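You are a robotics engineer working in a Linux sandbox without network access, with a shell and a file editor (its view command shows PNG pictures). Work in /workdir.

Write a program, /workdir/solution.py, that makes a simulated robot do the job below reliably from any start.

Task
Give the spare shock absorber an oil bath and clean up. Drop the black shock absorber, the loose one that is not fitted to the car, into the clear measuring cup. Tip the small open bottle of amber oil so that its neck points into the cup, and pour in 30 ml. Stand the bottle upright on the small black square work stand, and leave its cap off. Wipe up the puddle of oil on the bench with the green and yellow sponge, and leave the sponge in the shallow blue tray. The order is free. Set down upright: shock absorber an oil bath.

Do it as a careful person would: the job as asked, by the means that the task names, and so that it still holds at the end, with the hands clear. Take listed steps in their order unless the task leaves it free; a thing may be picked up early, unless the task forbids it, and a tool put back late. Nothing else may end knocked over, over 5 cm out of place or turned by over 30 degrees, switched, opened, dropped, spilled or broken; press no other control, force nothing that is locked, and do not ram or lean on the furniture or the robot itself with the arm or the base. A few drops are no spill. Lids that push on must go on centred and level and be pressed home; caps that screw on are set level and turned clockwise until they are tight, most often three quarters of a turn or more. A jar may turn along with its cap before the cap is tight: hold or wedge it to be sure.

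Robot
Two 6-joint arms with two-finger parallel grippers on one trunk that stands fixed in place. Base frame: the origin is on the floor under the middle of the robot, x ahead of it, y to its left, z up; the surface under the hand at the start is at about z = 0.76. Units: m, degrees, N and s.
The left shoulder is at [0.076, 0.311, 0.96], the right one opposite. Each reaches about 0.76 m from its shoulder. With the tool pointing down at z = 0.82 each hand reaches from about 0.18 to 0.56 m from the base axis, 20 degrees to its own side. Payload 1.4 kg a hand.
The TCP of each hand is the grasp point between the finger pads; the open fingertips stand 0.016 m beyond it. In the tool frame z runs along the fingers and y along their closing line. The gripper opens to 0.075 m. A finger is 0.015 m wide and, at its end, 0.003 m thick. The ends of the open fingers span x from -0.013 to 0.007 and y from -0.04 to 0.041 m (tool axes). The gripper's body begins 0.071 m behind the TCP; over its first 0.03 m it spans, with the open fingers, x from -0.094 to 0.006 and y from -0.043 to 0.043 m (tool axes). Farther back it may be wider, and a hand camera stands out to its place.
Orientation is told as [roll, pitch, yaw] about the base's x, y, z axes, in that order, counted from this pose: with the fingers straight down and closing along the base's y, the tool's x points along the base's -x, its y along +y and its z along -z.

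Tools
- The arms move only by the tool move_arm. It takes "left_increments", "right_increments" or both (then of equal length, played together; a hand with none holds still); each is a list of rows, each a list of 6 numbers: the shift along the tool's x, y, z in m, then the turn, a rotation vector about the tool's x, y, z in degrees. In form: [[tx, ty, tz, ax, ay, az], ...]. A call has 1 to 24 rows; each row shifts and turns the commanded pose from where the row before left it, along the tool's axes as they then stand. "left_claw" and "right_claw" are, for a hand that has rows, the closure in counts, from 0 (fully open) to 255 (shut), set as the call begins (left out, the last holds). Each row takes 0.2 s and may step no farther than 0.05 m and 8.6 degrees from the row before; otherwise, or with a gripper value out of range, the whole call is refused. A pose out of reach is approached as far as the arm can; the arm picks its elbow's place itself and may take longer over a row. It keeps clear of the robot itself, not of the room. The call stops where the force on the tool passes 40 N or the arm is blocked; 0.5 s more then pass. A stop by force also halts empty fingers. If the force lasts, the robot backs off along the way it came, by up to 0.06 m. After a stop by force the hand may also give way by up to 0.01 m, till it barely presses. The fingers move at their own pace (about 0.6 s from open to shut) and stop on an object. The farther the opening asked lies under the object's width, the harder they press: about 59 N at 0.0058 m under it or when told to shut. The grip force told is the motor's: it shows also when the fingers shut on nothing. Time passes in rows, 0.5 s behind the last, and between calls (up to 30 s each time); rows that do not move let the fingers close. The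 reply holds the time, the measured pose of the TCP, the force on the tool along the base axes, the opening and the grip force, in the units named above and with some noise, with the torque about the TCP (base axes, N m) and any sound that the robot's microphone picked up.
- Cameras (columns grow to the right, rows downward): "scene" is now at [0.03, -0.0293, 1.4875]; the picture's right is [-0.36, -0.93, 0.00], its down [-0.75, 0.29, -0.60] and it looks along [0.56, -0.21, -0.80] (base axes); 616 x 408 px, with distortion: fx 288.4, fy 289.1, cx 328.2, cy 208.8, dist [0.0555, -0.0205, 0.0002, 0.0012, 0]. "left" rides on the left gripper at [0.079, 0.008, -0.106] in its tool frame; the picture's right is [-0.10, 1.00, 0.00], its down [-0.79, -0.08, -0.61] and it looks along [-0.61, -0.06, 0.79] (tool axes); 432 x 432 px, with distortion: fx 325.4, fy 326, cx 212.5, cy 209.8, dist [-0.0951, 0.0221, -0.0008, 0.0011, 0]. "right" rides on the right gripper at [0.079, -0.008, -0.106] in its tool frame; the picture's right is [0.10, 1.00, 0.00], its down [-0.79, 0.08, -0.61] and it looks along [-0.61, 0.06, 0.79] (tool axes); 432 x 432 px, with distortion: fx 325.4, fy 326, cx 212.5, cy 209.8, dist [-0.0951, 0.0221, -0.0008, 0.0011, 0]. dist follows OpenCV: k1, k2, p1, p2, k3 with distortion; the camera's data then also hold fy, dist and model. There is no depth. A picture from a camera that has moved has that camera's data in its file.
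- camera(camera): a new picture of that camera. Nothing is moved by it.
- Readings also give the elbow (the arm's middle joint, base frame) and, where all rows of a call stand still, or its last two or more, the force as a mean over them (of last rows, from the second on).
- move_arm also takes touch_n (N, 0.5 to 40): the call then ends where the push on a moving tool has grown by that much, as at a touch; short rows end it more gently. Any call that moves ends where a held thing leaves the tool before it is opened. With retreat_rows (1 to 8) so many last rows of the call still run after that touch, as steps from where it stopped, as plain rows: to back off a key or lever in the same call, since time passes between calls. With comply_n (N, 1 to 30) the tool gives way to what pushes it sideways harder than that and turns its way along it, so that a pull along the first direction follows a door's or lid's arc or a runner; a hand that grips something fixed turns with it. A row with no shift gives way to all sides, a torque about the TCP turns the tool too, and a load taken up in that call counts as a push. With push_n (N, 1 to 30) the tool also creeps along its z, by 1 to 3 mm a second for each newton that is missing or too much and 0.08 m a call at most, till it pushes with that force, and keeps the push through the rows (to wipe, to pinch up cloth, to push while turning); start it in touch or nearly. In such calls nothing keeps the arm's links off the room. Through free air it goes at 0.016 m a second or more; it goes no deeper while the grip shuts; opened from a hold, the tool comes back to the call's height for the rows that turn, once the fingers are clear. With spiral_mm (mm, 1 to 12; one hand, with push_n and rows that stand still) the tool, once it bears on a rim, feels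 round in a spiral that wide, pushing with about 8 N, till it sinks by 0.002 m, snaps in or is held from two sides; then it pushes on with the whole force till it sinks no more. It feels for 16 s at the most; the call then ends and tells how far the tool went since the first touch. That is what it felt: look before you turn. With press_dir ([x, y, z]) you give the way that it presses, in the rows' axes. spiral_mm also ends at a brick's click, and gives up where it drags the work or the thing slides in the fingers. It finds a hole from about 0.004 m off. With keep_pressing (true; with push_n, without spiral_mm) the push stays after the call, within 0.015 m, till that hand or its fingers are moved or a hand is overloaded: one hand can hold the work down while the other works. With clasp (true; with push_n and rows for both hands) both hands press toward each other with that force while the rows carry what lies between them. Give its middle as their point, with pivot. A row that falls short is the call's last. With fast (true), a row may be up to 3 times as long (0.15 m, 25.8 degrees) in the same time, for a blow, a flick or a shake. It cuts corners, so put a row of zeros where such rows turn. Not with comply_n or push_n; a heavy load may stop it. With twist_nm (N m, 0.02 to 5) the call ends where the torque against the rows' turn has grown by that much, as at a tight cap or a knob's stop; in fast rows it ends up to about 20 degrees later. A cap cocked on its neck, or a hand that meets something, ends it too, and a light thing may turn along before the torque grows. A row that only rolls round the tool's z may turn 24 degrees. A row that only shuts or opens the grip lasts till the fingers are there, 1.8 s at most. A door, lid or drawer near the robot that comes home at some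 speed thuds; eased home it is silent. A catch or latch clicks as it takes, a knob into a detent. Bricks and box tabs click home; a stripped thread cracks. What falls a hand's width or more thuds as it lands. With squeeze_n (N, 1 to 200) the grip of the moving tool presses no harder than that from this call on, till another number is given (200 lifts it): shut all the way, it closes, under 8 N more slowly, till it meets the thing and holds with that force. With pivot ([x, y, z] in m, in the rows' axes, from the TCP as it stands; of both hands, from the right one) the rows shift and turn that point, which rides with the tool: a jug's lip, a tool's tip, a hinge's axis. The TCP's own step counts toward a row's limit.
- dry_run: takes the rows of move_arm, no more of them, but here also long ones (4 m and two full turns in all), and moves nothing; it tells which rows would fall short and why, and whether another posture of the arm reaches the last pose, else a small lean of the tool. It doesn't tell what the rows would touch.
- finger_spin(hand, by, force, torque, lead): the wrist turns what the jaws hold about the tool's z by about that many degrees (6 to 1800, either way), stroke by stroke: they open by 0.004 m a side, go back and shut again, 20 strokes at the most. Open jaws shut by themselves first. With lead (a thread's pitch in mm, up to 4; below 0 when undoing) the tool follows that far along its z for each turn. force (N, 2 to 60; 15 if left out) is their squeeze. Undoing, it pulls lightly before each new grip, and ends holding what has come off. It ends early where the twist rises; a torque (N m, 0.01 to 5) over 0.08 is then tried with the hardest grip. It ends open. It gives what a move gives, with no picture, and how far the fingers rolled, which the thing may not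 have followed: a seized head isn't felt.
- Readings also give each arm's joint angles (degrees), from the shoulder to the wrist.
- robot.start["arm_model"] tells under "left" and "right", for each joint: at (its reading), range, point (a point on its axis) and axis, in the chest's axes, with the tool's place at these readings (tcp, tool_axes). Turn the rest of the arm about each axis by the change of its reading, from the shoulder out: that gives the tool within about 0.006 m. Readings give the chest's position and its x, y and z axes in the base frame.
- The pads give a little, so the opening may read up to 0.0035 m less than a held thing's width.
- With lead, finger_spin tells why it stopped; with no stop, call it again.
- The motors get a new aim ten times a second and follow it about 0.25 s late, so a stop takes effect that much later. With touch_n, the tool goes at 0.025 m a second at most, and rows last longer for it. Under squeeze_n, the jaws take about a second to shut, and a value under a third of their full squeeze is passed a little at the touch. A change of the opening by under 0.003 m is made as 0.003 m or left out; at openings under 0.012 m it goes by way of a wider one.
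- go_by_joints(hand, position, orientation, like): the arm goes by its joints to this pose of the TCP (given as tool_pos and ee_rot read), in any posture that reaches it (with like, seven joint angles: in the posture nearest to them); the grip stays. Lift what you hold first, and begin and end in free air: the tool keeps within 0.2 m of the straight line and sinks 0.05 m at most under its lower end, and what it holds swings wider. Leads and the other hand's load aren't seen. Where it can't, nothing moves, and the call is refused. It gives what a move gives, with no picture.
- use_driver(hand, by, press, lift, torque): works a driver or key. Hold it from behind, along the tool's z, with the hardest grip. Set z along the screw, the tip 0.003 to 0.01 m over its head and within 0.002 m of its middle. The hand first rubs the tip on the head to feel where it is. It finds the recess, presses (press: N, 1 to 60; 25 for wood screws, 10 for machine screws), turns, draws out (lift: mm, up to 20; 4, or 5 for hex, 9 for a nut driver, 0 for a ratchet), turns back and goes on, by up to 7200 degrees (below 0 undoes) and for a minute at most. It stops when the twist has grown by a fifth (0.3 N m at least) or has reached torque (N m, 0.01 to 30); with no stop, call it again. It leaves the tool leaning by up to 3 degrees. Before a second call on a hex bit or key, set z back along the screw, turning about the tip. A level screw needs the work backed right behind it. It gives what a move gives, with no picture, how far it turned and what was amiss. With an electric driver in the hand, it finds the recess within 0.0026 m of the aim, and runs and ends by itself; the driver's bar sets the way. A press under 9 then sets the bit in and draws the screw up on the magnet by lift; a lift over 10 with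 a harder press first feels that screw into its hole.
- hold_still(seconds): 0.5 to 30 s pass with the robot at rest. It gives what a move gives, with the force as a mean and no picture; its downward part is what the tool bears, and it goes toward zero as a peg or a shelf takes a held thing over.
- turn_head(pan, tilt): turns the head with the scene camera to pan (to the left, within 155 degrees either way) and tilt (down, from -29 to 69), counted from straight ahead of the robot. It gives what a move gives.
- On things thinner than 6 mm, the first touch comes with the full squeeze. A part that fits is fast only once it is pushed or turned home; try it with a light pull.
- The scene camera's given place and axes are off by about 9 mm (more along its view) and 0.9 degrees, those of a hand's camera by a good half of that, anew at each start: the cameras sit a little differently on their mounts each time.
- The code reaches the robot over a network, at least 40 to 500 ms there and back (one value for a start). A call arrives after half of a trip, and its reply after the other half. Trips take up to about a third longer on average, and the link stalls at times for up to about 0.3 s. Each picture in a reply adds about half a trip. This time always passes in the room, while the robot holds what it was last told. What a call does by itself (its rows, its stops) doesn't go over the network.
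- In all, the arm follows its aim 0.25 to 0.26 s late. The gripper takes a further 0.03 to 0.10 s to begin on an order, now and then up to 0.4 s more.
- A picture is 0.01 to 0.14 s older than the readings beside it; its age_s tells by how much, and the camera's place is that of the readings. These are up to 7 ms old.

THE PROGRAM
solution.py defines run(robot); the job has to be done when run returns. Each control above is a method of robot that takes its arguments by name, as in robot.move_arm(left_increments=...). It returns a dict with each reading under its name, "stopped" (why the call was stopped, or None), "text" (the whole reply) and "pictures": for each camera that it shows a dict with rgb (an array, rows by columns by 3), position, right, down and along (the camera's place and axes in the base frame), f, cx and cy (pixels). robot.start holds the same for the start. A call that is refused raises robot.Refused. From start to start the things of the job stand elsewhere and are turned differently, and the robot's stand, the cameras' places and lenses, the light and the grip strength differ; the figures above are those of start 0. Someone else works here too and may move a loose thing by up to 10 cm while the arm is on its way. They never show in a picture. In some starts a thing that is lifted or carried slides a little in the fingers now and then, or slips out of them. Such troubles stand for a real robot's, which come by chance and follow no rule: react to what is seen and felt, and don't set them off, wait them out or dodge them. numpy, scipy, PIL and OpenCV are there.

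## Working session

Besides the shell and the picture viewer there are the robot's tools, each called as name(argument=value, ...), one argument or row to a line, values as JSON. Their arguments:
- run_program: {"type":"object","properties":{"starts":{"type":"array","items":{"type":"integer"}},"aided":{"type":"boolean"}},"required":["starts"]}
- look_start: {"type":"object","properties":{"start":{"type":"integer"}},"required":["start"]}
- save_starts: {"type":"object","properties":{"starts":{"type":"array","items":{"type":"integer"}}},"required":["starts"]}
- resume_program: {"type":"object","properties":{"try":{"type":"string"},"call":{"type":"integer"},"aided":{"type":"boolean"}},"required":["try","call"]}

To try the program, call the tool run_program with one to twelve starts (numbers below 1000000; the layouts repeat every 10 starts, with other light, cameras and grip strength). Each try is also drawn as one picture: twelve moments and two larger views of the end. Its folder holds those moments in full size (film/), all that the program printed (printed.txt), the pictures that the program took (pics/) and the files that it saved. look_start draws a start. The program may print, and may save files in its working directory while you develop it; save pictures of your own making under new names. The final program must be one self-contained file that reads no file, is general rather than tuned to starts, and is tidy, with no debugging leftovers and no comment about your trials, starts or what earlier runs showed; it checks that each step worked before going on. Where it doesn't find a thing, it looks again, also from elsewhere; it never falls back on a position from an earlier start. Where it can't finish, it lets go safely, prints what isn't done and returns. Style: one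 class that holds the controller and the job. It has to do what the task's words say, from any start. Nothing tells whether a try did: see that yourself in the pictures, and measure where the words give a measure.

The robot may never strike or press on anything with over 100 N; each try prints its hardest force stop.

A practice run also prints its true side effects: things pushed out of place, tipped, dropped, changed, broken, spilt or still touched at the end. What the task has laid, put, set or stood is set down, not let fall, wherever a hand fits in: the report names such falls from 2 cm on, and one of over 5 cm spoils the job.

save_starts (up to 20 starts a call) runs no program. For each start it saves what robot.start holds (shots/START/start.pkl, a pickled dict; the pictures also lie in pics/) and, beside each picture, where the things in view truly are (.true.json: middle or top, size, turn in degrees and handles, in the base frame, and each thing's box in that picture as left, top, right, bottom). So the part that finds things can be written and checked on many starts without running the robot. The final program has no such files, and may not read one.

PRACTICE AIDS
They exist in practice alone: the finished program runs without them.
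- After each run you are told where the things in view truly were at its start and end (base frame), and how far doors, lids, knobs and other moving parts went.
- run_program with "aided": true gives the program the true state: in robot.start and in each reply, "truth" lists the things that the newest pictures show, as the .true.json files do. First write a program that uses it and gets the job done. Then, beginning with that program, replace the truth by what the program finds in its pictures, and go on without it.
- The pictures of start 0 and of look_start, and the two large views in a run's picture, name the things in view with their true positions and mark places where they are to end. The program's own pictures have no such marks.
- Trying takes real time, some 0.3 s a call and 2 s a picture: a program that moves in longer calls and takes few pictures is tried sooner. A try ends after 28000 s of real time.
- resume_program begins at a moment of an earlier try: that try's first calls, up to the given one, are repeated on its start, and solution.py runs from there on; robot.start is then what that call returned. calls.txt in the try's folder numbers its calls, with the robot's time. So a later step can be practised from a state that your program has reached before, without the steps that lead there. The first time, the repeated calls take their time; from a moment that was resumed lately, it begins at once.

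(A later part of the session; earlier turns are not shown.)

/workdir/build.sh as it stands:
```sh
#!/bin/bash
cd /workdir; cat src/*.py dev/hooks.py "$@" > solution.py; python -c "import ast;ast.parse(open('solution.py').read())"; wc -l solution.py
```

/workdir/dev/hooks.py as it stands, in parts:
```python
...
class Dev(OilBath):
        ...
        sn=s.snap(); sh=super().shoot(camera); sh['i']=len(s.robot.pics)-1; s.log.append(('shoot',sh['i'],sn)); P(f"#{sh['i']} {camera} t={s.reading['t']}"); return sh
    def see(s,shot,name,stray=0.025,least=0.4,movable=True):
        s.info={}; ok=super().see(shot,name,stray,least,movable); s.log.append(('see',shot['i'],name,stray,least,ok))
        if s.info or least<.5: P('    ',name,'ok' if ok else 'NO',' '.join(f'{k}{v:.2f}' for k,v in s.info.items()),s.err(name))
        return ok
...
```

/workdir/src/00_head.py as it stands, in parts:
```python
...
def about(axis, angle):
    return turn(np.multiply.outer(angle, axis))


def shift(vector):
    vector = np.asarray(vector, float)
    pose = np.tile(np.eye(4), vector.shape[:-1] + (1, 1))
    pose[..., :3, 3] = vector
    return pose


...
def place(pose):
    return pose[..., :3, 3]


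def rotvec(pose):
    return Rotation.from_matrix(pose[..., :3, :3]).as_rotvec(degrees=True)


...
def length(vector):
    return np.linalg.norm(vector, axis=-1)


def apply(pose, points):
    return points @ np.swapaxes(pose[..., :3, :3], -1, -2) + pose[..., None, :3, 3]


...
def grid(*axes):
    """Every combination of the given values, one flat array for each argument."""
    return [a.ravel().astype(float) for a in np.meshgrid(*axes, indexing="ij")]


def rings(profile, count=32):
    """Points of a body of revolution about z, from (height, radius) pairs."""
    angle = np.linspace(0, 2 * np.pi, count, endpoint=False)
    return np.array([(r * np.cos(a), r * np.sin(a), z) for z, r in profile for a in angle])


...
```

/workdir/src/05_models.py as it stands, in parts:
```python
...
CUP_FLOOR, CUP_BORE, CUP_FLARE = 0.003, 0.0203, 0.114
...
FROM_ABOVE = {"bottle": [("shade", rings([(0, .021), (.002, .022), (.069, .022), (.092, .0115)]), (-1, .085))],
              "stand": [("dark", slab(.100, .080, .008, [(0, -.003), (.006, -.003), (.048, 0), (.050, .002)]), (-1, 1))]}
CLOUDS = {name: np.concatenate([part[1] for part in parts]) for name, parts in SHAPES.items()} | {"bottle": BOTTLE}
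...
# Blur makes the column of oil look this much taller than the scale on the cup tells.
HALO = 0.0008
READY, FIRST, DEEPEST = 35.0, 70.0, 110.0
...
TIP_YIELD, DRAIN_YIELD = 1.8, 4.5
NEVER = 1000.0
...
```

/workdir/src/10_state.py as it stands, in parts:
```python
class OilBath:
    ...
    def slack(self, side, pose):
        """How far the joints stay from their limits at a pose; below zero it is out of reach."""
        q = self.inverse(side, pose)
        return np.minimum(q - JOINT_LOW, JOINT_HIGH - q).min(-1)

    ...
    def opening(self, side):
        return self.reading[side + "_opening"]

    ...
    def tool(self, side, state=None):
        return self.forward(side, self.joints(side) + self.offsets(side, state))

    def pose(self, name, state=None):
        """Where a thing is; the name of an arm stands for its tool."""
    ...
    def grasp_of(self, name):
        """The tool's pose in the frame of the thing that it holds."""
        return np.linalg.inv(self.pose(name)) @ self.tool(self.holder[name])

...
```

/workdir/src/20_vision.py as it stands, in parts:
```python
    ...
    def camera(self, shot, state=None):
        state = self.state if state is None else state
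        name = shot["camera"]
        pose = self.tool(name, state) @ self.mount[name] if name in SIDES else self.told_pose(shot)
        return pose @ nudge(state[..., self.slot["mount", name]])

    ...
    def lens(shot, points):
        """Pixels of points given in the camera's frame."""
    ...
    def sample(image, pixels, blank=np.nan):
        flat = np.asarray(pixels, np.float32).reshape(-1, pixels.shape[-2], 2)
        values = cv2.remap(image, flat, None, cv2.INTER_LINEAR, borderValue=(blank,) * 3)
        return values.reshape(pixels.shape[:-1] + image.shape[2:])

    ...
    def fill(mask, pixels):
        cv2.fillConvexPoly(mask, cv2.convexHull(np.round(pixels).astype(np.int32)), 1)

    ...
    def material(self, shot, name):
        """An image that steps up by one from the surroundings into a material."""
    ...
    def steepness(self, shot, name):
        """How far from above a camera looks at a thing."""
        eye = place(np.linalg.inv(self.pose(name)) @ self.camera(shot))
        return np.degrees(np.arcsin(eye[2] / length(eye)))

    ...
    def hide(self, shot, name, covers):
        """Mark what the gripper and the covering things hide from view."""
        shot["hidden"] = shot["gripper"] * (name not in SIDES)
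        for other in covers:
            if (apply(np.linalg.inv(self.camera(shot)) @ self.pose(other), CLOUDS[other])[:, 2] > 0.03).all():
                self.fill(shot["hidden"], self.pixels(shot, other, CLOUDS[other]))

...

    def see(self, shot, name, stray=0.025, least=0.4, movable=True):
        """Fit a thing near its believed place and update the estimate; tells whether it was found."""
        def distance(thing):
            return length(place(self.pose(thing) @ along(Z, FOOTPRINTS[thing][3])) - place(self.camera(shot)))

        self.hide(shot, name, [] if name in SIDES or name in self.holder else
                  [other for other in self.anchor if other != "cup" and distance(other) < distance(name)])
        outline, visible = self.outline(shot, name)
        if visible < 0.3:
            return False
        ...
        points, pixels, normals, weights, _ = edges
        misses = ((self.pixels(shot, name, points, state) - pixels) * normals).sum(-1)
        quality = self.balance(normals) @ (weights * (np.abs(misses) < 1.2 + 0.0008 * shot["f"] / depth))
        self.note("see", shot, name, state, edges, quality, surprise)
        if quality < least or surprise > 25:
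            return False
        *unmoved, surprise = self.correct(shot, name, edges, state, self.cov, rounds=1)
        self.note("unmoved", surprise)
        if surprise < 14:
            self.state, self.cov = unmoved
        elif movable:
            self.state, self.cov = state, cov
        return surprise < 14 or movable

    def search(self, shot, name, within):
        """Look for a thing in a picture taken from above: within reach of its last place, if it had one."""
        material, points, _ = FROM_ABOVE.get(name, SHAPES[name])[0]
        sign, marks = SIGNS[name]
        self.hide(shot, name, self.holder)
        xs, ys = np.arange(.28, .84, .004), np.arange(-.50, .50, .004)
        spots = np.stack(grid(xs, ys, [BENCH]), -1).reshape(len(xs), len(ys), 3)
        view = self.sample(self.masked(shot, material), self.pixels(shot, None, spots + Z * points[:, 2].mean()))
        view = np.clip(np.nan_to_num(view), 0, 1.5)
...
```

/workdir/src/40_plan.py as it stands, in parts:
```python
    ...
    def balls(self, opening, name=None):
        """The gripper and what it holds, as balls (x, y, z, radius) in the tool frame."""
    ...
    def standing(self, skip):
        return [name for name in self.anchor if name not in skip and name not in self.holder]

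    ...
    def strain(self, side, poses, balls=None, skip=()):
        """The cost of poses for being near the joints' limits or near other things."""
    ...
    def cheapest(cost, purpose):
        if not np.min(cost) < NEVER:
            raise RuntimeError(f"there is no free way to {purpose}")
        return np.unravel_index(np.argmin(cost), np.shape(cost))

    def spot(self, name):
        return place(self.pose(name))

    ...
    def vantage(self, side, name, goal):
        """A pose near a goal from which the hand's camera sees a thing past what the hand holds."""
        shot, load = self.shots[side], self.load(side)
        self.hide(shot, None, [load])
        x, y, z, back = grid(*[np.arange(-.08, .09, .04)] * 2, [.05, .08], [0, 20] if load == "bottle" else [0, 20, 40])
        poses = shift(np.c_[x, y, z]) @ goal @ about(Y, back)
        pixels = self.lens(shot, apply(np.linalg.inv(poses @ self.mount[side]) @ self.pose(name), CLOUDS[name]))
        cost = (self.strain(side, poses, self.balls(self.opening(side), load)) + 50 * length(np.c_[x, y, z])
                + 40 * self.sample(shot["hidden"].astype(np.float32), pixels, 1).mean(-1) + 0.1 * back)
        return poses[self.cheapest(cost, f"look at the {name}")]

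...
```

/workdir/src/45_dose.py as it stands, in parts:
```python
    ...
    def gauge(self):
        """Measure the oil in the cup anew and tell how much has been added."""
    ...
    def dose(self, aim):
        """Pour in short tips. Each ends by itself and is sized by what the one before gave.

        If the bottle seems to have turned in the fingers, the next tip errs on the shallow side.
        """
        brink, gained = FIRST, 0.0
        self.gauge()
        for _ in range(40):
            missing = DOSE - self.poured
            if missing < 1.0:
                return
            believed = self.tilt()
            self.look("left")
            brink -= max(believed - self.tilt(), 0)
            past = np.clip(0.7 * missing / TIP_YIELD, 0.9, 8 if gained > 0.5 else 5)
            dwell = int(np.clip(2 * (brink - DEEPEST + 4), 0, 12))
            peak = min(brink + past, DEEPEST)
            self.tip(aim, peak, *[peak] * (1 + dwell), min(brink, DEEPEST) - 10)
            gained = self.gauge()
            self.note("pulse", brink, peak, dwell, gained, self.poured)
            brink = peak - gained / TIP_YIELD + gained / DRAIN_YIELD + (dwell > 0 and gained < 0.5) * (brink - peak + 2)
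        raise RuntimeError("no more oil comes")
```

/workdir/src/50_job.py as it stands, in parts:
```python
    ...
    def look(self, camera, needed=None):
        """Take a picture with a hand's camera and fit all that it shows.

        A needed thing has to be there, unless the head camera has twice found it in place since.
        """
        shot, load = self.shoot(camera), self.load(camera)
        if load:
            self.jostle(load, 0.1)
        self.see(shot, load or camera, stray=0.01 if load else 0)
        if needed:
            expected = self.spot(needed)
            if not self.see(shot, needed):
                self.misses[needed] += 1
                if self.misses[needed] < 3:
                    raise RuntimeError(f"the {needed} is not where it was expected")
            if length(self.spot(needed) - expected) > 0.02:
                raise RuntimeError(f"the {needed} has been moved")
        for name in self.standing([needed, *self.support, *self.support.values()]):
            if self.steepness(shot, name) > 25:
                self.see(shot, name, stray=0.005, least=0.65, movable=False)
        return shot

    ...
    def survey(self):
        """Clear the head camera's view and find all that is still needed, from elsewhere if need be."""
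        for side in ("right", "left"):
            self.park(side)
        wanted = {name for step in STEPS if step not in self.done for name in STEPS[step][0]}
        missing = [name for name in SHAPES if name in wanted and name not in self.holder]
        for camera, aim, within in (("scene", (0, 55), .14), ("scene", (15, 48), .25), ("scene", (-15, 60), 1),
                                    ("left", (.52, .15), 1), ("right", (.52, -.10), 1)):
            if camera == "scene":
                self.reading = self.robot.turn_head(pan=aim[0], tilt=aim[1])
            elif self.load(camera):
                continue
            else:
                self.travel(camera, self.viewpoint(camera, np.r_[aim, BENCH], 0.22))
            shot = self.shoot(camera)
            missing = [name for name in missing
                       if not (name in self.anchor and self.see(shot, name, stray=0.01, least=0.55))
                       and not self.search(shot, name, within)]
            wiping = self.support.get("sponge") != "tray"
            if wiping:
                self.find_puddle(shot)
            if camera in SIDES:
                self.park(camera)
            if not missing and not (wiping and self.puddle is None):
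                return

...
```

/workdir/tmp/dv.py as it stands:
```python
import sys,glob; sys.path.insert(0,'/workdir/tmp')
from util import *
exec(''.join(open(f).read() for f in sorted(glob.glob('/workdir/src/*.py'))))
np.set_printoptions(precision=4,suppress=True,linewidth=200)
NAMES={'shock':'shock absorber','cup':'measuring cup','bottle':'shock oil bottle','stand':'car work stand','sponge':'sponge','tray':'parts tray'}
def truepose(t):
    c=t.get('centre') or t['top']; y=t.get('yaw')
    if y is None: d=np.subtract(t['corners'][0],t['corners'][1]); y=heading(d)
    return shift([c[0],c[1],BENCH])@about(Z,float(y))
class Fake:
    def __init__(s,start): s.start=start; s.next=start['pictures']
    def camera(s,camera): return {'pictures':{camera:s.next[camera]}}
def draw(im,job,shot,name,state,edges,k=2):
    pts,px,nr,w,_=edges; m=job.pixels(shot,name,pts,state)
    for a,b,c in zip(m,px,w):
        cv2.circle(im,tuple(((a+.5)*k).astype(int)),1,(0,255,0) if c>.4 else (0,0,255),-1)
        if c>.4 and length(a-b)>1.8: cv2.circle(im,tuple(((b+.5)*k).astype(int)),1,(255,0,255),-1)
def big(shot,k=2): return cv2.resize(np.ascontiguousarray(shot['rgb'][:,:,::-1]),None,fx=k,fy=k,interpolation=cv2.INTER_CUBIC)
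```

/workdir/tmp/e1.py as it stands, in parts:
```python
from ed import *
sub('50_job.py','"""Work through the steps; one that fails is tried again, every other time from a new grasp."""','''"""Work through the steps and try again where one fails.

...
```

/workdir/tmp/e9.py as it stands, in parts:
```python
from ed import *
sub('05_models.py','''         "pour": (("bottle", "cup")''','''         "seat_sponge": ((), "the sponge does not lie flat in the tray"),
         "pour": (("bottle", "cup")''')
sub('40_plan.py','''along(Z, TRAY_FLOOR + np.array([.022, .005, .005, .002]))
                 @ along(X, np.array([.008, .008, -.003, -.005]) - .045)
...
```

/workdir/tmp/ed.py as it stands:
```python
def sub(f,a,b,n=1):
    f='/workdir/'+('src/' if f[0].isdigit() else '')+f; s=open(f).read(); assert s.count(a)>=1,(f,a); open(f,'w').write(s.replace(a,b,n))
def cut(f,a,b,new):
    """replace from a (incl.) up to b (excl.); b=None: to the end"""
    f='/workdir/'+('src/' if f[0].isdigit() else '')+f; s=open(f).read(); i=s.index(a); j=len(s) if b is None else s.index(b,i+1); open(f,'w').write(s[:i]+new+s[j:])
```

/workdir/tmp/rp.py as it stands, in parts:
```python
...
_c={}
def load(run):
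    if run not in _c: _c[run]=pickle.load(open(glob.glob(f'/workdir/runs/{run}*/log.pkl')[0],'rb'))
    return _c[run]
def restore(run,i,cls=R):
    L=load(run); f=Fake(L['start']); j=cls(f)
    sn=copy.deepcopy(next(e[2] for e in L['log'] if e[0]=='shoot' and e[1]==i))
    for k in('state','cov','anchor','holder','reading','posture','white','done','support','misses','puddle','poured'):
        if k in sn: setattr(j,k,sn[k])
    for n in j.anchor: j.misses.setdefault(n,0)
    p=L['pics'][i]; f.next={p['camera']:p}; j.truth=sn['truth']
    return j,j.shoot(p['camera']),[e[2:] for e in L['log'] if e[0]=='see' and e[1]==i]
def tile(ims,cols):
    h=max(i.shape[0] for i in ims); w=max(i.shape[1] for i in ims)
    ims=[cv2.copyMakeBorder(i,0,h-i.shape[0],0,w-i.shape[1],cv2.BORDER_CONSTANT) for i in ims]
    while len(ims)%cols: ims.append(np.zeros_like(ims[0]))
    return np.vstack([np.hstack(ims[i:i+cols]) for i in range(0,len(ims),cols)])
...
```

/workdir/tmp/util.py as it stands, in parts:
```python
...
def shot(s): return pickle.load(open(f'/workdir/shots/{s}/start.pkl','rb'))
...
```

View /workdir/tmp/a.png

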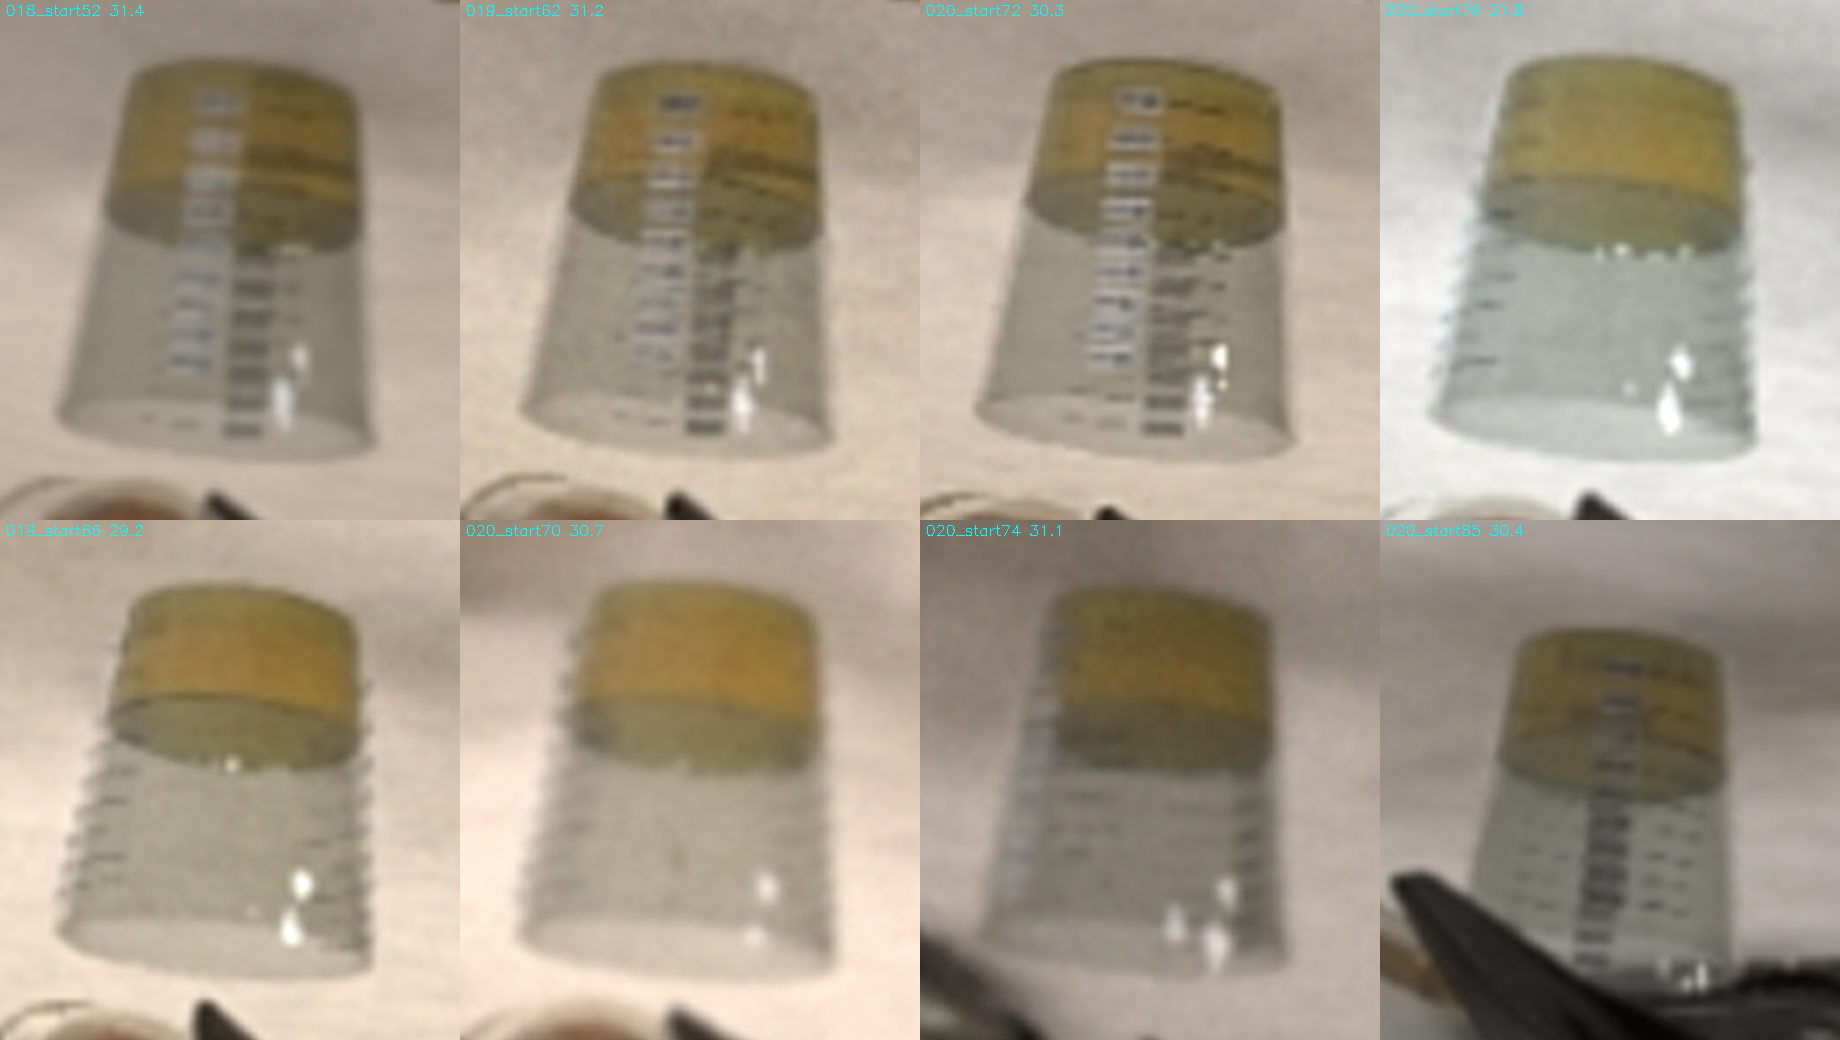

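```bash
cd /workdir/tmp && python - <<'E'
from ed import *
sub('05_models.py','HALO = 0.0008','HALO = 0.0013')
sub('45_dose.py','''        If the bottle seems to have turned in the fingers, the next tip errs on the shallow side.
        """
        brink, gained = FIRST, 0.0
        self.gauge()
        for _ in range(40):''','''        If the bottle seems to have turned in the fingers, or a tip seems to have given much less than
        it should, the next one errs on the shallow side.
        """
        brink, most = FIRST, 5
        self.gauge()
        for _ in range(50):''')
sub('45_dose.py','0.9, 8 if gained > 0.5 else 5)','0.9, most)')
sub('45_dose.py','''            gained = self.gauge()
''','''            gained = self.gauge()
            doubtful = self.poured - gained > 2 and gained < TIP_YIELD * past / 2
            most = 2 if doubtful else 8 if gained > 0.5 else 5
''')
E
sed -n '/^#17 /,/^#26 /p' ../runs/020_start73/out.txt | cut -c1-150; python rp.py 020_start73:18,19,20 bottle 3 200
```

```text
#17 scene t=123.6
     stand ok q0.86 s0.01 u0.02 e(-2 -3 0)
     shock ok q0.79 s0.00 u0.01 e(-1 -5 0) y-8
     bottle ok q0.68 s0.00 u0.04 e(-1 -4 0)
     cup ok q1.00 s0.01 u0.03 e(-1 -2 0)
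== pour 123.6
#18 left t=127.8
     left ok q0.77 s0.18 u0.18 
     bottle ok q0.55 s1.82 u144.81 e(30 -21 0)
  TROUBLE RuntimeError('the bottle has been moved')
== regroup 127.8
#19 scene t=133.3
     stand ok q0.73 s0.01 u0.03 e(-2 -3 0)
     shock ok q0.80 s0.00 u0.01 e(-1 -5 0) y-8
     bottle ok q0.66 s1.05 u55.10 e(44 6 0)
     cup ok q1.00 s0.01 u0.02 e(-1 -2 0)
== pour 133.3
#20 left t=137.8
     left ok q0.65 s0.04 u0.04 
     bottle NO q0.40 s0.36 e(44 6 0)
  TROUBLE RuntimeError('the bottle is not where it was expected')
== put_back left 137.8
== put_back right 137.8
== regroup 137.8
#21 scene t=143.5
     stand ok q0.79 s0.01 u0.02 e(-2 -3 0)
     shock ok q0.78 s0.00 u0.01 e(-1 -5 0) y-8
     bottle ok q0.67 s0.00 u0.03 e(44 7 0)
     cup ok q1.00 s0.01 u0.01 e(-1 -2 0)
== pour 143.5
#22 left t=147.9
     left ok q0.68 s0.05 u0.05 
     bottle ok q0.41 s0.74 u38.22 e(61 16 0)
     stand NO q0.63 s0.64 e(-2 -3 0)
  TROUBLE RuntimeError('there is no free way to take the bottle')
== regroup 147.9
#23 scene t=154.1
     stand ok q0.82 s0.00 u0.03 e(-2 -3 0)
     shock ok q0.79 s0.00 u0.01 e(-1 -4 0) y-8
     bottle ok q0.66 s0.44 u15.70 e(43 7 0)
     cup ok q1.00 s0.01 u0.01 e(-1 -1 0)
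== pour 154.1
#24 left t=158.6
     left ok q0.64 s0.03 u0.03 
     bottle NO q0.39 s0.33 e(43 7 0)
  TROUBLE RuntimeError('the bottle is not where it was expected')
== put_back left 158.6
== put_back right 158.6
== regroup 158.6
#25 scene t=164.3
     stand ok q0.80 s0.00 u0.01 e(-2 -3 0)
     shock ok q0.78 s0.00 u0.00 e(-1 -4 0) y-8
     bottle ok q0.64 s0.01 u0.04 e(44 7 0)
     cup ok q1.00 s0.00 u0.01 e(-1 -1 0)
== pour 164.3
#26 left t=168.7
020_start73 18 bottle True [0.55 1.82]
020_start73 19 bottle True [0.66 1.05]
020_start73 20 bottle False [0.4  0.36]
```

View /workdir/tmp/a.png

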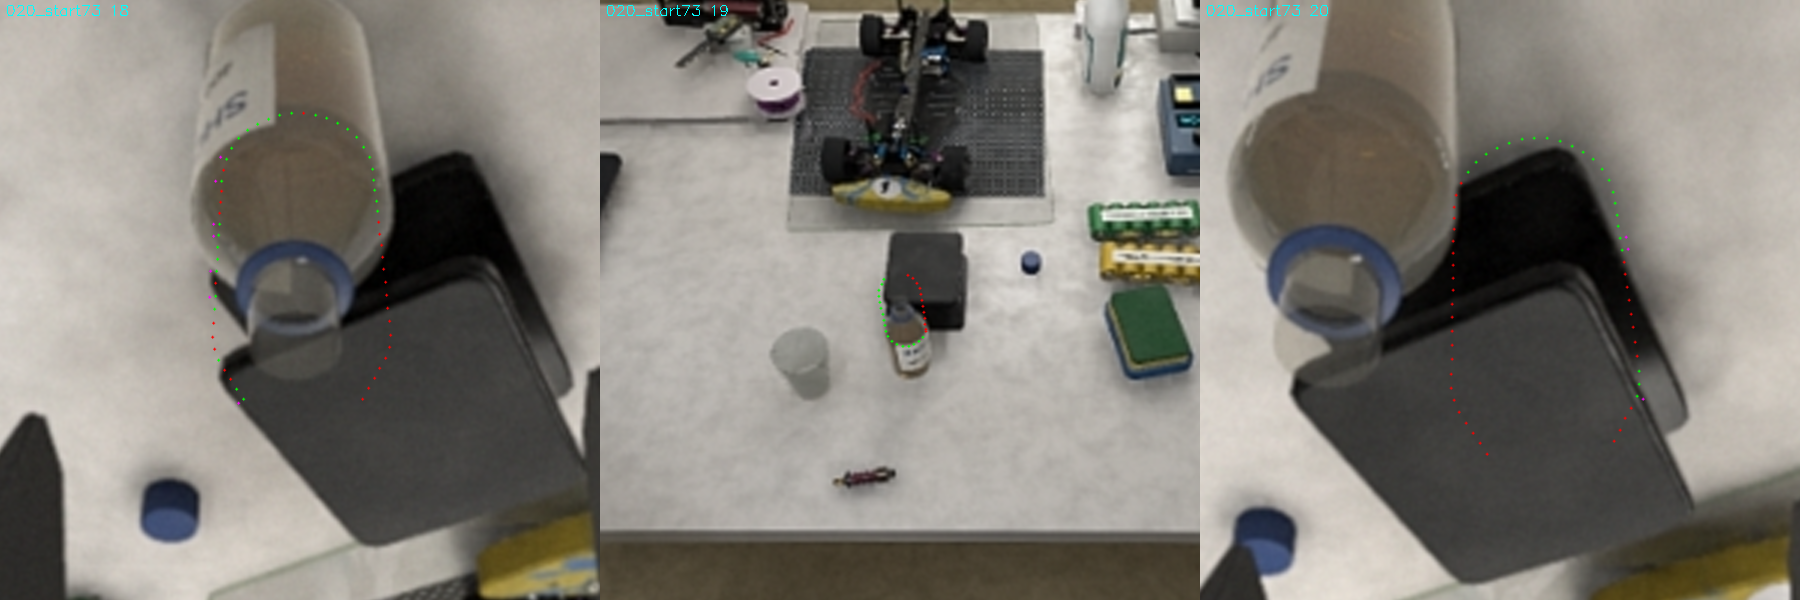

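```bash
cd /workdir/tmp && python - <<'E'
from ed import *
sub('20_vision.py','''    def see(self, shot, name, stray=0.025, least=0.4, movable=True):
        """Fit a thing near its believed place and update the estimate; tells whether it was found."""''','''    def see(self, shot, name, stray=0.02, least=0.4, leeway=1.0):
        """Fit a thing near its believed place and update the estimate; tells whether it was found.

        A fit that is at odds with the estimate is taken only if it moves the thing by less than leeway.
        """''')
cut('20_vision.py','        if surprise < 14:\n','    def search','''        if surprise < 14:
            state, cov = unmoved
        elif length(place(self.pose(name, state)) - self.spot(name)) >= leeway:
            return False
        self.state, self.cov = state, cov
        return True

''')
cut('50_job.py','        if needed:\n','        for name in self.standing([needed','''        if needed and not (self.see(shot, needed, 0.005, least=0.55, leeway=0) or self.see(shot, needed, leeway=0.02)):
            self.misses[needed] += 1
            if self.misses[needed] < 3:
                raise RuntimeError(f"the {needed} is not where it was expected")
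''')
sub('50_job.py','self.see(shot, name, stray=0.005, least=0.65, movable=False)','self.see(shot, name, 0.005, least=0.65, leeway=0)')
sub('50_job.py','self.see(shot, name, stray=0.01, least=0.55))','self.see(shot, name, 0.01, least=0.55, leeway=0.01))')
sub('dev/hooks.py','''    def see(s,shot,name,stray=0.025,least=0.4,movable=True):
        s.info={}; ok=super().see(shot,name,stray,least,movable)''','''    def see(s,shot,name,stray=0.02,least=0.4,leeway=1.0):
        s.info={}; ok=super().see(shot,name,stray,least,leeway)''')
E
cat > b1.py <<'E'
from rp import *
import rp,dv
part=int(sys.argv[1]); base=FROM_ABOVE['bottle'][:1]
ring=rings([(.0893, .0112), (.0903, .0121), (.0913, .0112)])
V={'now':base,'blue':base+[('blue',ring,(-1,1))],'collar':base+[('collar',ring,(-1,1))]}
out=[]
for n,f in enumerate(sorted(glob.glob('/workdir/runs/019*/log.pkl')+glob.glob('/workdir/runs/020*/log.pkl'))):
    if n%2!=part: continue
    run=f.split('/')[-2]; L=load(run)
    for e in L['log']:
        if e[0]=='shoot' and L['pics'][e[1]]['camera']=='left' and 'bottle' in e[2]['anchor'] and 'bottle' not in e[2]['holder']:
            if run=='020_start73' and e[1]>18: continue
            j,sh,_=restore(run,e[1]); j.see(sh,j.load('left') or 'left',0)
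            if j.steepness(sh,'bottle')<=38: continue
            st,cov=j.state.copy(),j.cov.copy(); p0=j.spot('bottle'); r={}
            for k,v in V.items():
              for stray in (.005,.025):
                FROM_ABOVE['bottle']=v; j.state,j.cov=st.copy(),cov.copy(); j.last=None; j.see(sh,'bottle',stray,.01)
                if j.last: r[k,stray]=(j.last[4],1000*(place(j.pose('bottle',j.last[2]))-p0)[:2])
            if len(r)==6: out.append((run,e[1],length(place(j.camera(sh))-p0),j.steepness(sh,'bottle'),r))
    rp._c.clear()
pickle.dump(out,open(f'b1_{part}.pkl','wb'))
E
(OMP_NUM_THREADS=1 python b1.py 0 & OMP_NUM_THREADS=1 python b1.py 1; wait); cat > b2.py <<'E'
import pickle,numpy as np
np.set_printoptions(precision=2,suppress=True,linewidth=200)
out=sorted(pickle.load(open('b1_0.pkl','rb'))+pickle.load(open('b1_1.pkl','rb')),key=lambda o:o[:2]); print(len(out))
for k in out[0][4]:
    q=np.array([o[4][k][0] for o in out]); d=np.array([np.linalg.norm(o[4][k][1]) for o in out])
    print(k,'q',np.percentile(q,[0,5,25,50]),'d',np.percentile(d,[50,75,90]),[(o[0][-2:],o[1],round(x),round(float(y),2)) for o,x,y in zip(out,d,q) if x>12])
print([(o[0],o[1],o[4]) for o in out if o[0][-2:]=='73' and o[1]==18])
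E
python b2.py
```

```text
55
('now', 0.005) q [0.41 0.47 0.82 0.87] d [ 8.33 12.63 23.85] [('61', 1, 31, 0.98), ('61', 2, 18, 0.84), ('62', 1, 24, 0.94), ('63', 1, 41, 0.53), ('64', 1, 32, 1.0), ('66', 1, 20, 1.0), ('70', 18, 13, 0.78), ('71', 1, 32, 0.92), ('72', 1, 12, 0.92), ('73', 1, 23, 0.5), ('75', 1, 13, 0.99), ('76', 1, 27, 0.98), ('78', 1, 17, 0.86), ('79', 1, 20, 1.0), ('84', 1, 13, 0.97), ('85', 1, 16, 0.97)]
('now', 0.025) q [0.26 0.5  0.82 0.88] d [ 8.97 14.82 31.32] [('61', 1, 31, 0.98), ('61', 2, 18, 0.85), ('62', 1, 24, 0.94), ('63', 1, 41, 0.53), ('64', 1, 32, 1.0), ('66', 1, 19, 1.0), ('70', 18, 13, 0.78), ('71', 1, 31, 0.92), ('72', 1, 13, 0.92), ('73', 1, 41, 0.48), ('73', 18, 36, 0.55), ('75', 1, 13, 0.99), ('76', 1, 27, 0.98), ('77', 45, 35, 0.26), ('78', 1, 17, 0.86), ('79', 1, 20, 1.0), ('84', 1, 13, 0.97), ('85', 1, 16, 0.97)]
('blue', 0.005) q [0.22 0.41 0.45 0.51] d [ 8.37 11.94 18.65] [('61', 1, 29, 0.58), ('61', 2, 17, 0.54), ('62', 1, 25, 0.57), ('63', 1, 17, 0.41), ('64', 1, 31, 0.53), ('66', 1, 19, 0.56), ('71', 1, 35, 0.56), ('71', 2, 12, 0.54), ('72', 1, 12, 0.54), ('76', 1, 24, 0.53), ('78', 1, 16, 0.56), ('79', 1, 18, 0.56), ('84', 1, 13, 0.51), ('85', 1, 13, 0.54)]
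('blue', 0.025) q [0.22 0.41 0.45 0.51] d [ 8.38 11.99 19.03] [('61', 1, 29, 0.58), ('61', 2, 17, 0.54), ('62', 1, 26, 0.57), ('63', 1, 17, 0.41), ('64', 1, 31, 0.53), ('66', 1, 19, 0.56), ('71', 1, 35, 0.56), ('71', 2, 12, 0.54), ('72', 1, 12, 0.54), ('76', 1, 24, 0.53), ('78', 1, 17, 0.57), ('79', 1, 19, 0.56), ('84', 1, 12, 0.51), ('85', 1, 13, 0.54)]
('collar', 0.005) q [0.35 0.48 0.67 0.75] d [ 8.7  10.91 19.73] [('61', 1, 29, 0.87), ('61', 2, 19, 0.67), ('62', 1, 22, 0.83), ('63', 1, 20, 0.39), ('64', 1, 32, 0.99), ('66', 1, 19, 0.98), ('71', 1, 34, 0.82), ('71', 2, 13, 0.68), ('76', 1, 20, 0.95), ('78', 1, 17, 0.86), ('79', 1, 16, 0.95), ('85', 1, 12, 0.93)]
('collar', 0.025) q [0.33 0.48 0.67 0.75] d [ 8.81 10.97 20.27] [('60', 50, 30, 0.33), ('61', 1, 29, 0.86), ('61', 2, 19, 0.67), ('62', 1, 22, 0.83), ('63', 1, 20, 0.41), ('64', 1, 32, 0.99), ('66', 1, 19, 0.98), ('71', 1, 34, 0.82), ('71', 2, 13, 0.67), ('76', 1, 20, 0.95), ('78', 1, 17, 0.86), ('79', 1, 16, 0.95), ('85', 1, 12, 0.93)]
[('020_start73', 18, {('now', 0.005): (np.float64(0.47459776033559803), array([ 0.61, -4.61])), ('now', 0.025): (np.float64(0.5484157480055335), array([ 31.05, -17.45])), ('blue', 0.005): (np.float64(0.44456255366754166), array([ 0.64, -2.07])), ('blue', 0.025): (np.float64(0.4449090735090007), array([ 0.64, -2.07])), ('collar', 0.005): (np.float64(0.5267985306041983), array([-1.25, -4.98])), ('collar', 0.025): (np.float64(0.5273402439860192), array([-1.25, -4.98]))})]
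```

```bash
cd /workdir/tmp && python - <<'E'
from ed import *
sub('50_job.py','(self.see(shot, needed, 0.005, least=0.55, leeway=0) or self.see(shot, needed, leeway=0.02))','(self.see(shot, needed, leeway=0.02) or self.see(shot, needed, 0.005, leeway=0))')
E
sed -n '/^== stand_bottle/,$p' ../runs/020_start74/out.txt | cut -c1-130 | grep -v "^     \(left\|right\)" | head -90; python rp.py 020_start74:36,38+020_start84:36+019_start63:36 stand,bottle 1.1
```

```text
== stand_bottle 184.3
#36 left t=188.2
     bottle ok q0.84 s0.01 u0.16 e(-1 4 1) t20/22
     stand NO  e(-2 7 0)
  TROUBLE RuntimeError('the stand is not where it was expected')
== regroup 188.2
#37 scene t=194.6
     stand ok q0.81 s0.01 u0.03 e(-2 7 0)
     shock ok q0.93 s0.01 u0.06 e(-4 4 0) y-7
     cup ok q0.98 s0.01 u0.04 e(-3 6 0)
== stand_bottle 194.6
#38 left t=199.9
     bottle ok q0.84 s0.00 u0.02 e(-1 4 1) t20/21
     stand NO  e(-2 7 0)
  TROUBLE RuntimeError('the stand is not where it was expected')
== put_back left 199.9
  releasing bottle e(0 5 2) t1/1 [0.642, -0.055, 0.814] 1 tool [ 0.6442 -0.0512  0.8218] open 0.042 [1.1, -1.0, 1.0]
== put_back right 212.2
== regroup 212.2
#39 scene t=220.5
     stand ok q0.81 s0.01 u0.02 e(-2 7 0)
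     shock ok q0.93 s0.01 u0.04 e(-4 4 0) y-7
     bottle ok q0.97 s0.03 u0.30 e(-0 6 0)
     cup ok q0.98 s0.00 u0.02 e(-3 6 0)
== stand_bottle 220.5
#40 left t=225.9
     bottle ok q0.90 s0.37 u1.44 e(0 5 0)
     stand ok q0.73 s0.14 u1.24 e(-2 7 0)
#41 left t=229.0
     bottle ok q0.88 s0.74 u2.80 e(-1 6 0)
#42 left t=231.5
     bottle ok q0.85 s0.02 u3.59 e(-1 6 0)
  grasping bottle e(-1 6 0) [0.642, -0.054, 0.814] 0 tool [ 0.6414 -0.0478  0.8156] open 0.075 [-4.0, 2.9, 1.9]
#43 left t=239.3
     bottle ok q0.82 s0.01 u0.22 e(-0 6 3) t1/1
#44 left t=242.7
     bottle ok q0.82 s0.03 u0.54 e(-1 9 1) t20/20
     stand ok q0.56 s0.34 u1.06 e(-3 8 0)
#45 left t=247.5
     bottle ok q0.77 s0.03 u0.73 e(-1 5 3) t0/1
  releasing bottle e(-0 6 2) t1/1 [0.707, 0.056, 0.864] 1 tool [0.706  0.0624 0.8655] open 0.042 [3.5, -1.6, 2.2]
#46 left t=254.7
     bottle ok q0.83 s0.77 u0.94 e(-2 7 0)
== regroup 254.7
#47 scene t=263.0
     shock ok q0.93 s0.01 u0.02 e(-5 4 0) y-7
     cup ok q0.99 s0.00 u0.01 e(-4 7 0)
== bathe_shock 263.0
#48 left t=266.9
     shock ok q0.73 s0.02 u2.08 e(-5 5 0) y-8
     cup ok q0.95 s0.07 u0.17 e(-4 7 0)
#49 left t=270.7
     shock ok q0.68 s0.04 u0.26 e(-6 5 0) y-8
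  grasping shock e(-6 5 0) y-8 [0.467, 0.166, 0.768] 0 tool [0.4733 0.1777 0.7807] open 0.0398 [1.2, 0.2, 2.2]
#50 left t=277.6
     shock ok q0.66 s0.25 u4.43 e(-6 5 1)
#51 left t=280.8
     shock ok q0.41 s0.56 u11.91 e(-1 5 -2)
     cup ok q0.86 s0.76 u0.65 e(-4 7 0)
#52 left t=283.1
     shock ok q0.40 s0.48 u6.81 e(-3 8 -4)
     cup NO q0.49 s0.52 e(-4 7 0)
  releasing shock e(-4 6 -3) [0.591, 0.136, 0.824] 50 tool [0.5879 0.1435 0.8404] open 0.0151 [0.7, -0.4, -0.1]
#53 left t=293.1
  bathed 0.0491
  TROUBLE RuntimeError('the shock absorber is not to be seen in the cup')
== regroup 293.1
#54 scene t=300.4
     shock NO q0.50 s0.19 e(-2 4 -20) y30
  SEARCH WRONG shock False [0.583, 0.141, 0.788]
     cup ok q0.96 s0.02 u0.08 e(-4 7 0)
#55 scene t=302.2
     shock NO q0.55 s0.16 e(-2 4 -20) y30
  search shock (0.22, array([0.6628, 0.0766])) (0.14, array([0.6641, 0.0377]))
  SEARCH WRONG shock False [0.583, 0.141, 0.788]
#56 scene t=304.6
     shock NO q0.48 s0.14 e(-2 4 -20) y30
  search shock (0.35, array([ 0.8537, -0.3703])) (0.11, array([0.6623, 0.0391]))
  SEARCH WRONG shock False [0.583, 0.141, 0.788]
#57 left t=308.9
     shock NO q0.32 s0.19 e(-2 4 -20) y30
  search shock (0.0, array([ 0.7332, -0.0516])) (0.0, array([ 0.7618, -0.0608]))
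  SEARCH WRONG shock False [0.583, 0.141, 0.788]
#58 right t=317.9
     shock NO q0.42 s1.27 e(-2 4 -20) y30
  search shock (0.06, array([0.5974, 0.1768])) (0.03, array([0.8149, 0.1608]))
  SEARCH WRONG shock False [0.583, 0.141, 0.788]
== bathe_shock 323.0
  TROUBLE RuntimeError('there is no free way to take the shock')
== put_back left 323.0
020_start74 36 bottle True [0.84 0.01]
020_start74 36 stand False None
020_start74 38 bottle True [0.84 0.  ]
020_start74 38 stand False None
020_start84 36 bottle True [0.75 0.04]
020_start84 36 stand True [0.7  0.29]
019_start63 36 bottle True [0.76 0.04]
019_start63 36 stand True [0.69 0.53]
```

View /workdir/tmp/a.png

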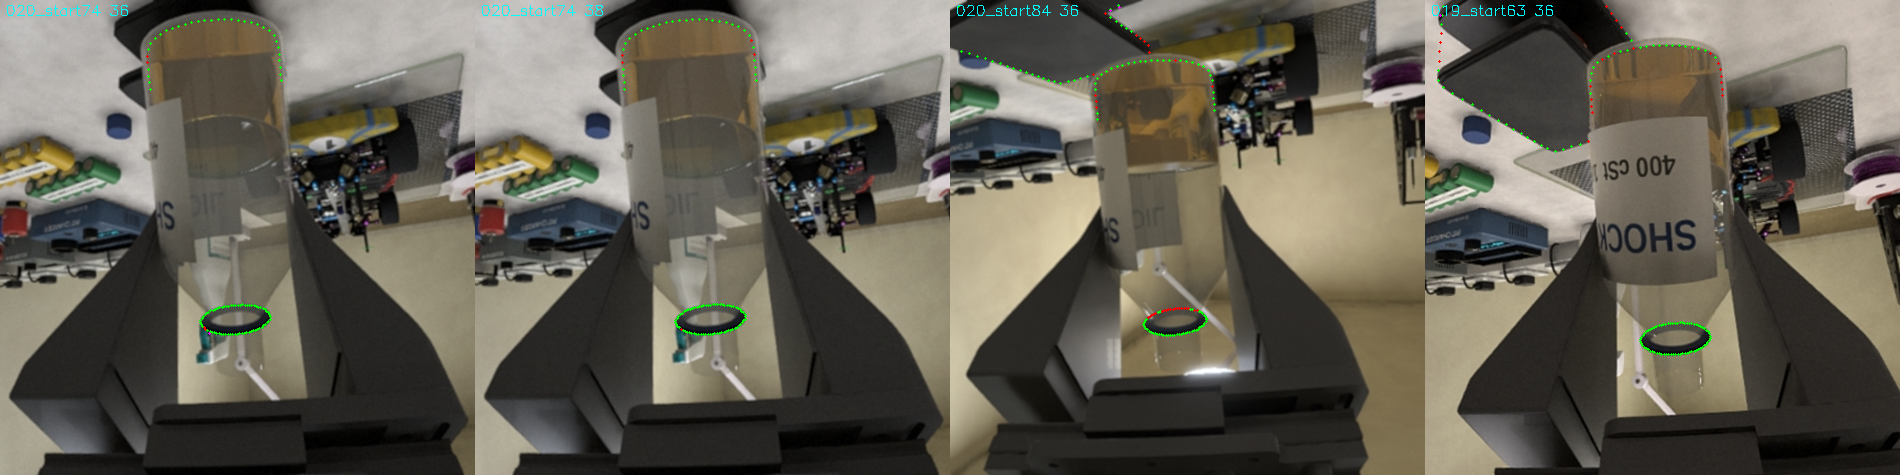

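```bash
cd /workdir/tmp && python - <<'E'
from ed import *
cut('40_plan.py','        x, y, z, back = grid(*[np.arange(-.08','        return poses[self.cheapest(cost, f"look at the {name}")]','''        x, y, z, yaw, back = grid(*[np.arange(-.08, .09, .04)] * 2, [.05, .08], [-25, 0, 25], [0, 15, 30, 40])
        poses = shift(np.c_[x, y, z] + place(goal)) @ about(Z, yaw) @ shift(-place(goal)) @ goal @ about(Y, back)
        pixels = self.lens(shot, apply(np.linalg.inv(poses @ self.mount[side]) @ self.pose(name), CLOUDS[name]))
        hidden = self.sample(shot["hidden"].astype(np.float32), pixels, 1).mean(-1)
        cost = (self.strain(side, poses, self.balls(self.opening(side), load)) + 50 * length(np.c_[x, y, z])
                + 50 * hidden + 0.1 * back + 0.08 * np.abs(yaw) + NEVER * (load == "bottle") * (back > 30))
''')
E
cat > vn.py <<'E'
from rp import *
import rp,time
for f in sorted(glob.glob('/workdir/runs/020*/log.pkl')+glob.glob('/workdir/runs/019_start6[34]/log.pkl')):
    run=f.split('/')[-2]; L=load(run); o=[]
    for load_,target,side,opt in (('bottle','stand','left','stand_options'),('shock','cup','left','bath_options'),('sponge','tray','right','tray_options')):
        i=next((e[1] for e in L['log'] if e[0]=='see' and e[2]==target and e[4]==.4 and e[3]==.025 and L['pics'][e[1]]['camera']==side and load_ in next(x[2] for x in L['log'] if x[0]=='shoot' and x[1]==e[1])['holder']),None)
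        if i is None: continue
        j,sh,_=restore(run,i); j.hide(sh,None,[load_])
        def hid(p): return j.sample(sh['hidden'].astype(np.float32),j.lens(sh,apply(np.linalg.inv(p@j.mount[side])@j.pose(target),CLOUDS[target])),1).mean()
        old=hid(j.tool(side)); poses,cost=getattr(j,opt)(j.grasp_of(load_)); goal=poses[j.cheapest(cost,'')].reshape(-1,4,4)[0]
        t=time.time(); v=j.vantage(side,target,goal); t=time.time()-t
        o.append('%s %.2f->%.2f %s slack%.0f'%(target,old,hid(v),np.round(rotvec(np.linalg.inv(goal)@v)),j.slack(side,v)))
    print(run[-2:],' | '.join(o),'%.2f'%t); rp._c.clear()
E
python vn.py
```

```text
63 stand 0.35->0.35 [ 0. 30.  0.] slack30 | cup 0.00->0.00 [-0. -0. -0.] slack52 | tray 0.28->0.00 [11. 21. 22.] slack29 0.01
64 stand 0.36->0.33 [19. 15. 16.] slack18 | cup 0.00->0.00 [ 0. -0. -0.] slack33 | tray 0.34->0.06 [10. 27. 19.] slack26 0.02
70 stand 0.37->0.16 [ 0. 30. -0.] slack39 | cup 0.00->0.00 [-0.  0.  0.] slack36 | tray 0.25->0.00 [10. 21. 22.] slack14 0.02
71 stand 0.35->0.04 [-17.  30. -18.] slack30 | cup 0.03->0.00 [ 0. 15. -0.] slack19 | tray 0.10->0.00 [-14.  26. -18.] slack54 0.02
72 stand 0.35->0.12 [-17.  30. -18.] slack24 | cup 0.00->0.00 [ 0. 15. -0.] slack24 | tray 0.25->0.00 [-17.   6. -18.] slack60 0.02
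73 cup 0.00->0.01 [ 0. -0.  0.] slack30 | tray 0.25->0.00 [14.  6. 20.] slack46 0.01
74 stand 0.61->0.46 [ 0. 15.  0.] slack11 | cup 0.00->0.00 [-0. 15. -0.] slack52 | tray 0.01->0.00 [12. 13. 18.] slack34 0.01
75 stand 0.35->0.38 [-0. 15. -0.] slack36 | cup 0.00->0.00 [0. 0. 0.] slack38 | tray 0.29->0.08 [19.  6. 14.] slack23 0.01
76 stand 0.35->0.35 [-20.  15. -15.] slack22 | cup 0.00->0.00 [-0. 15. -0.] slack64 | tray 0.05->0.02 [ 0. -0. -0.] slack66 0.02
77 stand 0.41->0.14 [17. 29. 18.] slack15 | cup 0.08->0.00 [ 0. -0. -0.] slack39 | tray 0.00->0.00 [ 0. 40.  0.] slack21 0.01
78 stand 0.20->0.07 [-0. 30.  0.] slack28 | cup 0.00->0.00 [ 0.  0. -0.] slack30 | tray 0.04->0.00 [14.  6. 20.] slack53 0.01
79 stand 0.35->0.32 [-0. 15.  0.] slack33 | cup 0.00->0.02 [ 0. 15.  0.] slack22 | tray 0.11->0.00 [17.  6. 18.] slack57 0.01
84 stand 0.54->0.25 [19. 15. 16.] slack17 | cup 0.00->0.00 [-0. 15. -0.] slack42 | tray 0.25->0.03 [12. 13. 18.] slack41 0.01
85 stand 0.30->0.28 [ 0. -0.  0.] slack64 | cup 0.00->0.00 [-0.  0. -0.] slack56 | tray 0.13->0.00 [19.  6. 15.] slack21 0.01
```

```bash
cd /workdir/tmp && python - <<'E'
from ed import *
sub('40_plan.py','grid(*[np.arange(-.08, .09, .04)] * 2, [.05, .08], [-25, 0, 25], [0, 15, 30, 40])','grid(np.arange(-.12, .05, .04), np.arange(-.12, .13, .04), [.05, .08],\n                                  np.arange(-40, 41, 20), [0, 15, 30, 40])')
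sub('40_plan.py','+ 50 * hidden + 0.1 * back','+ 20 * hidden + 80 * hidden ** 2 + 0.1 * back')
E
python vn.py
```

```text
63 stand 0.35->0.08 [ 0. 30.  0.] slack34 | cup 0.00->0.00 [-0. -0. -0.] slack52 | tray 0.28->0.00 [ 0.  0. -0.] slack52 0.05
64 stand 0.36->0.00 [-16.  15. -13.] slack52 | cup 0.00->0.00 [ 0. -0. -0.] slack33 | tray 0.34->0.12 [ 8. 25. 16.] slack26 0.03
70 stand 0.37->0.00 [ 0. 15. -0.] slack30 | cup 0.00->0.00 [-0.  0.  0.] slack36 | tray 0.25->0.00 [ 8. 19. 18.] slack19 0.04
71 stand 0.35->0.00 [ 0. 30.  0.] slack30 | cup 0.03->0.00 [ 0. 15. -0.] slack19 | tray 0.10->0.02 [-13.   9. -13.] slack57 0.03
72 stand 0.35->0.00 [ 0. 30. -0.] slack10 | cup 0.00->0.00 [ 0. 15. -0.] slack24 | tray 0.25->0.00 [0. 0. 0.] slack27 0.04
73 cup 0.00->0.01 [ 0. -0.  0.] slack30 | tray 0.25->0.05 [-0. -0.  0.] slack57 0.04
74 stand 0.61->0.16 [-16.  15. -12.] slack53 | cup 0.00->0.00 [-0. 15. -0.] slack52 | tray 0.01->0.00 [10. 10. 14.] slack35 0.04
75 stand 0.35->0.01 [-15.  15. -13.] slack10 | cup 0.00->0.00 [0. 0. 0.] slack38 | tray 0.29->0.00 [16.  5. 12.] slack30 0.04
76 stand 0.35->0.09 [-16.  15. -12.] slack43 | cup 0.00->0.00 [-0. 15. -0.] slack64 | tray 0.05->0.02 [ 0. -0. -0.] slack66 0.04
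77 stand 0.41->0.00 [ 0. 15. -0.] slack35 | cup 0.08->0.00 [ 0. -0. -0.] slack39 | tray 0.00->0.04 [21. 10. 32.] slack50 0.04
78 stand 0.20->0.00 [-14.  30. -15.] slack45 | cup 0.00->0.00 [ 0.  0. -0.] slack30 | tray 0.04->0.01 [11.  5. 16.] slack51 0.04
79 stand 0.35->0.00 [-16.  15. -13.] slack65 | cup 0.00->0.02 [ 0. 15.  0.] slack22 | tray 0.11->0.00 [13.  5. 14.] slack48 0.04
84 stand 0.54->0.10 [-0. 15.  0.] slack28 | cup 0.00->0.00 [-0. 15. -0.] slack42 | tray 0.25->0.00 [10. 10. 14.] slack36 0.03
85 stand 0.30->0.00 [-16.  15. -13.] slack16 | cup 0.00->0.00 [-0.  0. -0.] slack56 | tray 0.13->0.00 [ 0. -0.  0.] slack41 0.04
```

```bash
cd /workdir/tmp && cat > bt.py <<'E'
from rp import *
import rp
ims=[];D=[]
for f in sorted(glob.glob('/workdir/runs/020*/log.pkl')+glob.glob('/workdir/runs/019*/log.pkl')):
    run=f.split('/')[-2]; L=load(run)
    i=next((e[1] for e in L['log'] if e[0]=='shoot' and e[2]['support'].get('shock')=='cup' and L['pics'][e[1]]['camera']=='left'),None)
    if i is None: continue
    j,sh,_=restore(run,i); j.see(sh,'left',0); K=2.3; im=big(sh,K)
    px=j.pixels(sh,'cup',rings([(CUP_FLOOR, CUP_BORE), (0.04, CUP_BORE)])); inside=np.zeros(sh['gripper'].shape,np.uint8); j.fill(inside,px)
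    cv2.polylines(im,[cv2.convexHull(((px+.5)*K).astype(np.int32))],True,(0,255,0),1)
    red=cv2.GaussianBlur(sh['colour'],(0,0),.7)[...,0]+.02; v=red[inside>0]
    im=cv2.getRectSubPix(im,(268,300),tuple(px.mean(0)*K)); cv2.putText(im,'%s %.2f %.2f %.2f'%(run[-2:],j.material(sh,'black')[inside>0].mean(),*np.percentile(v,[6,50])),(5,15),0,.5,(255,255,0),1); ims.append(im); rp._c.clear()
cv2.imwrite('a.png',tile(ims,7))
E
python bt.py
```

```text
(no output)
```

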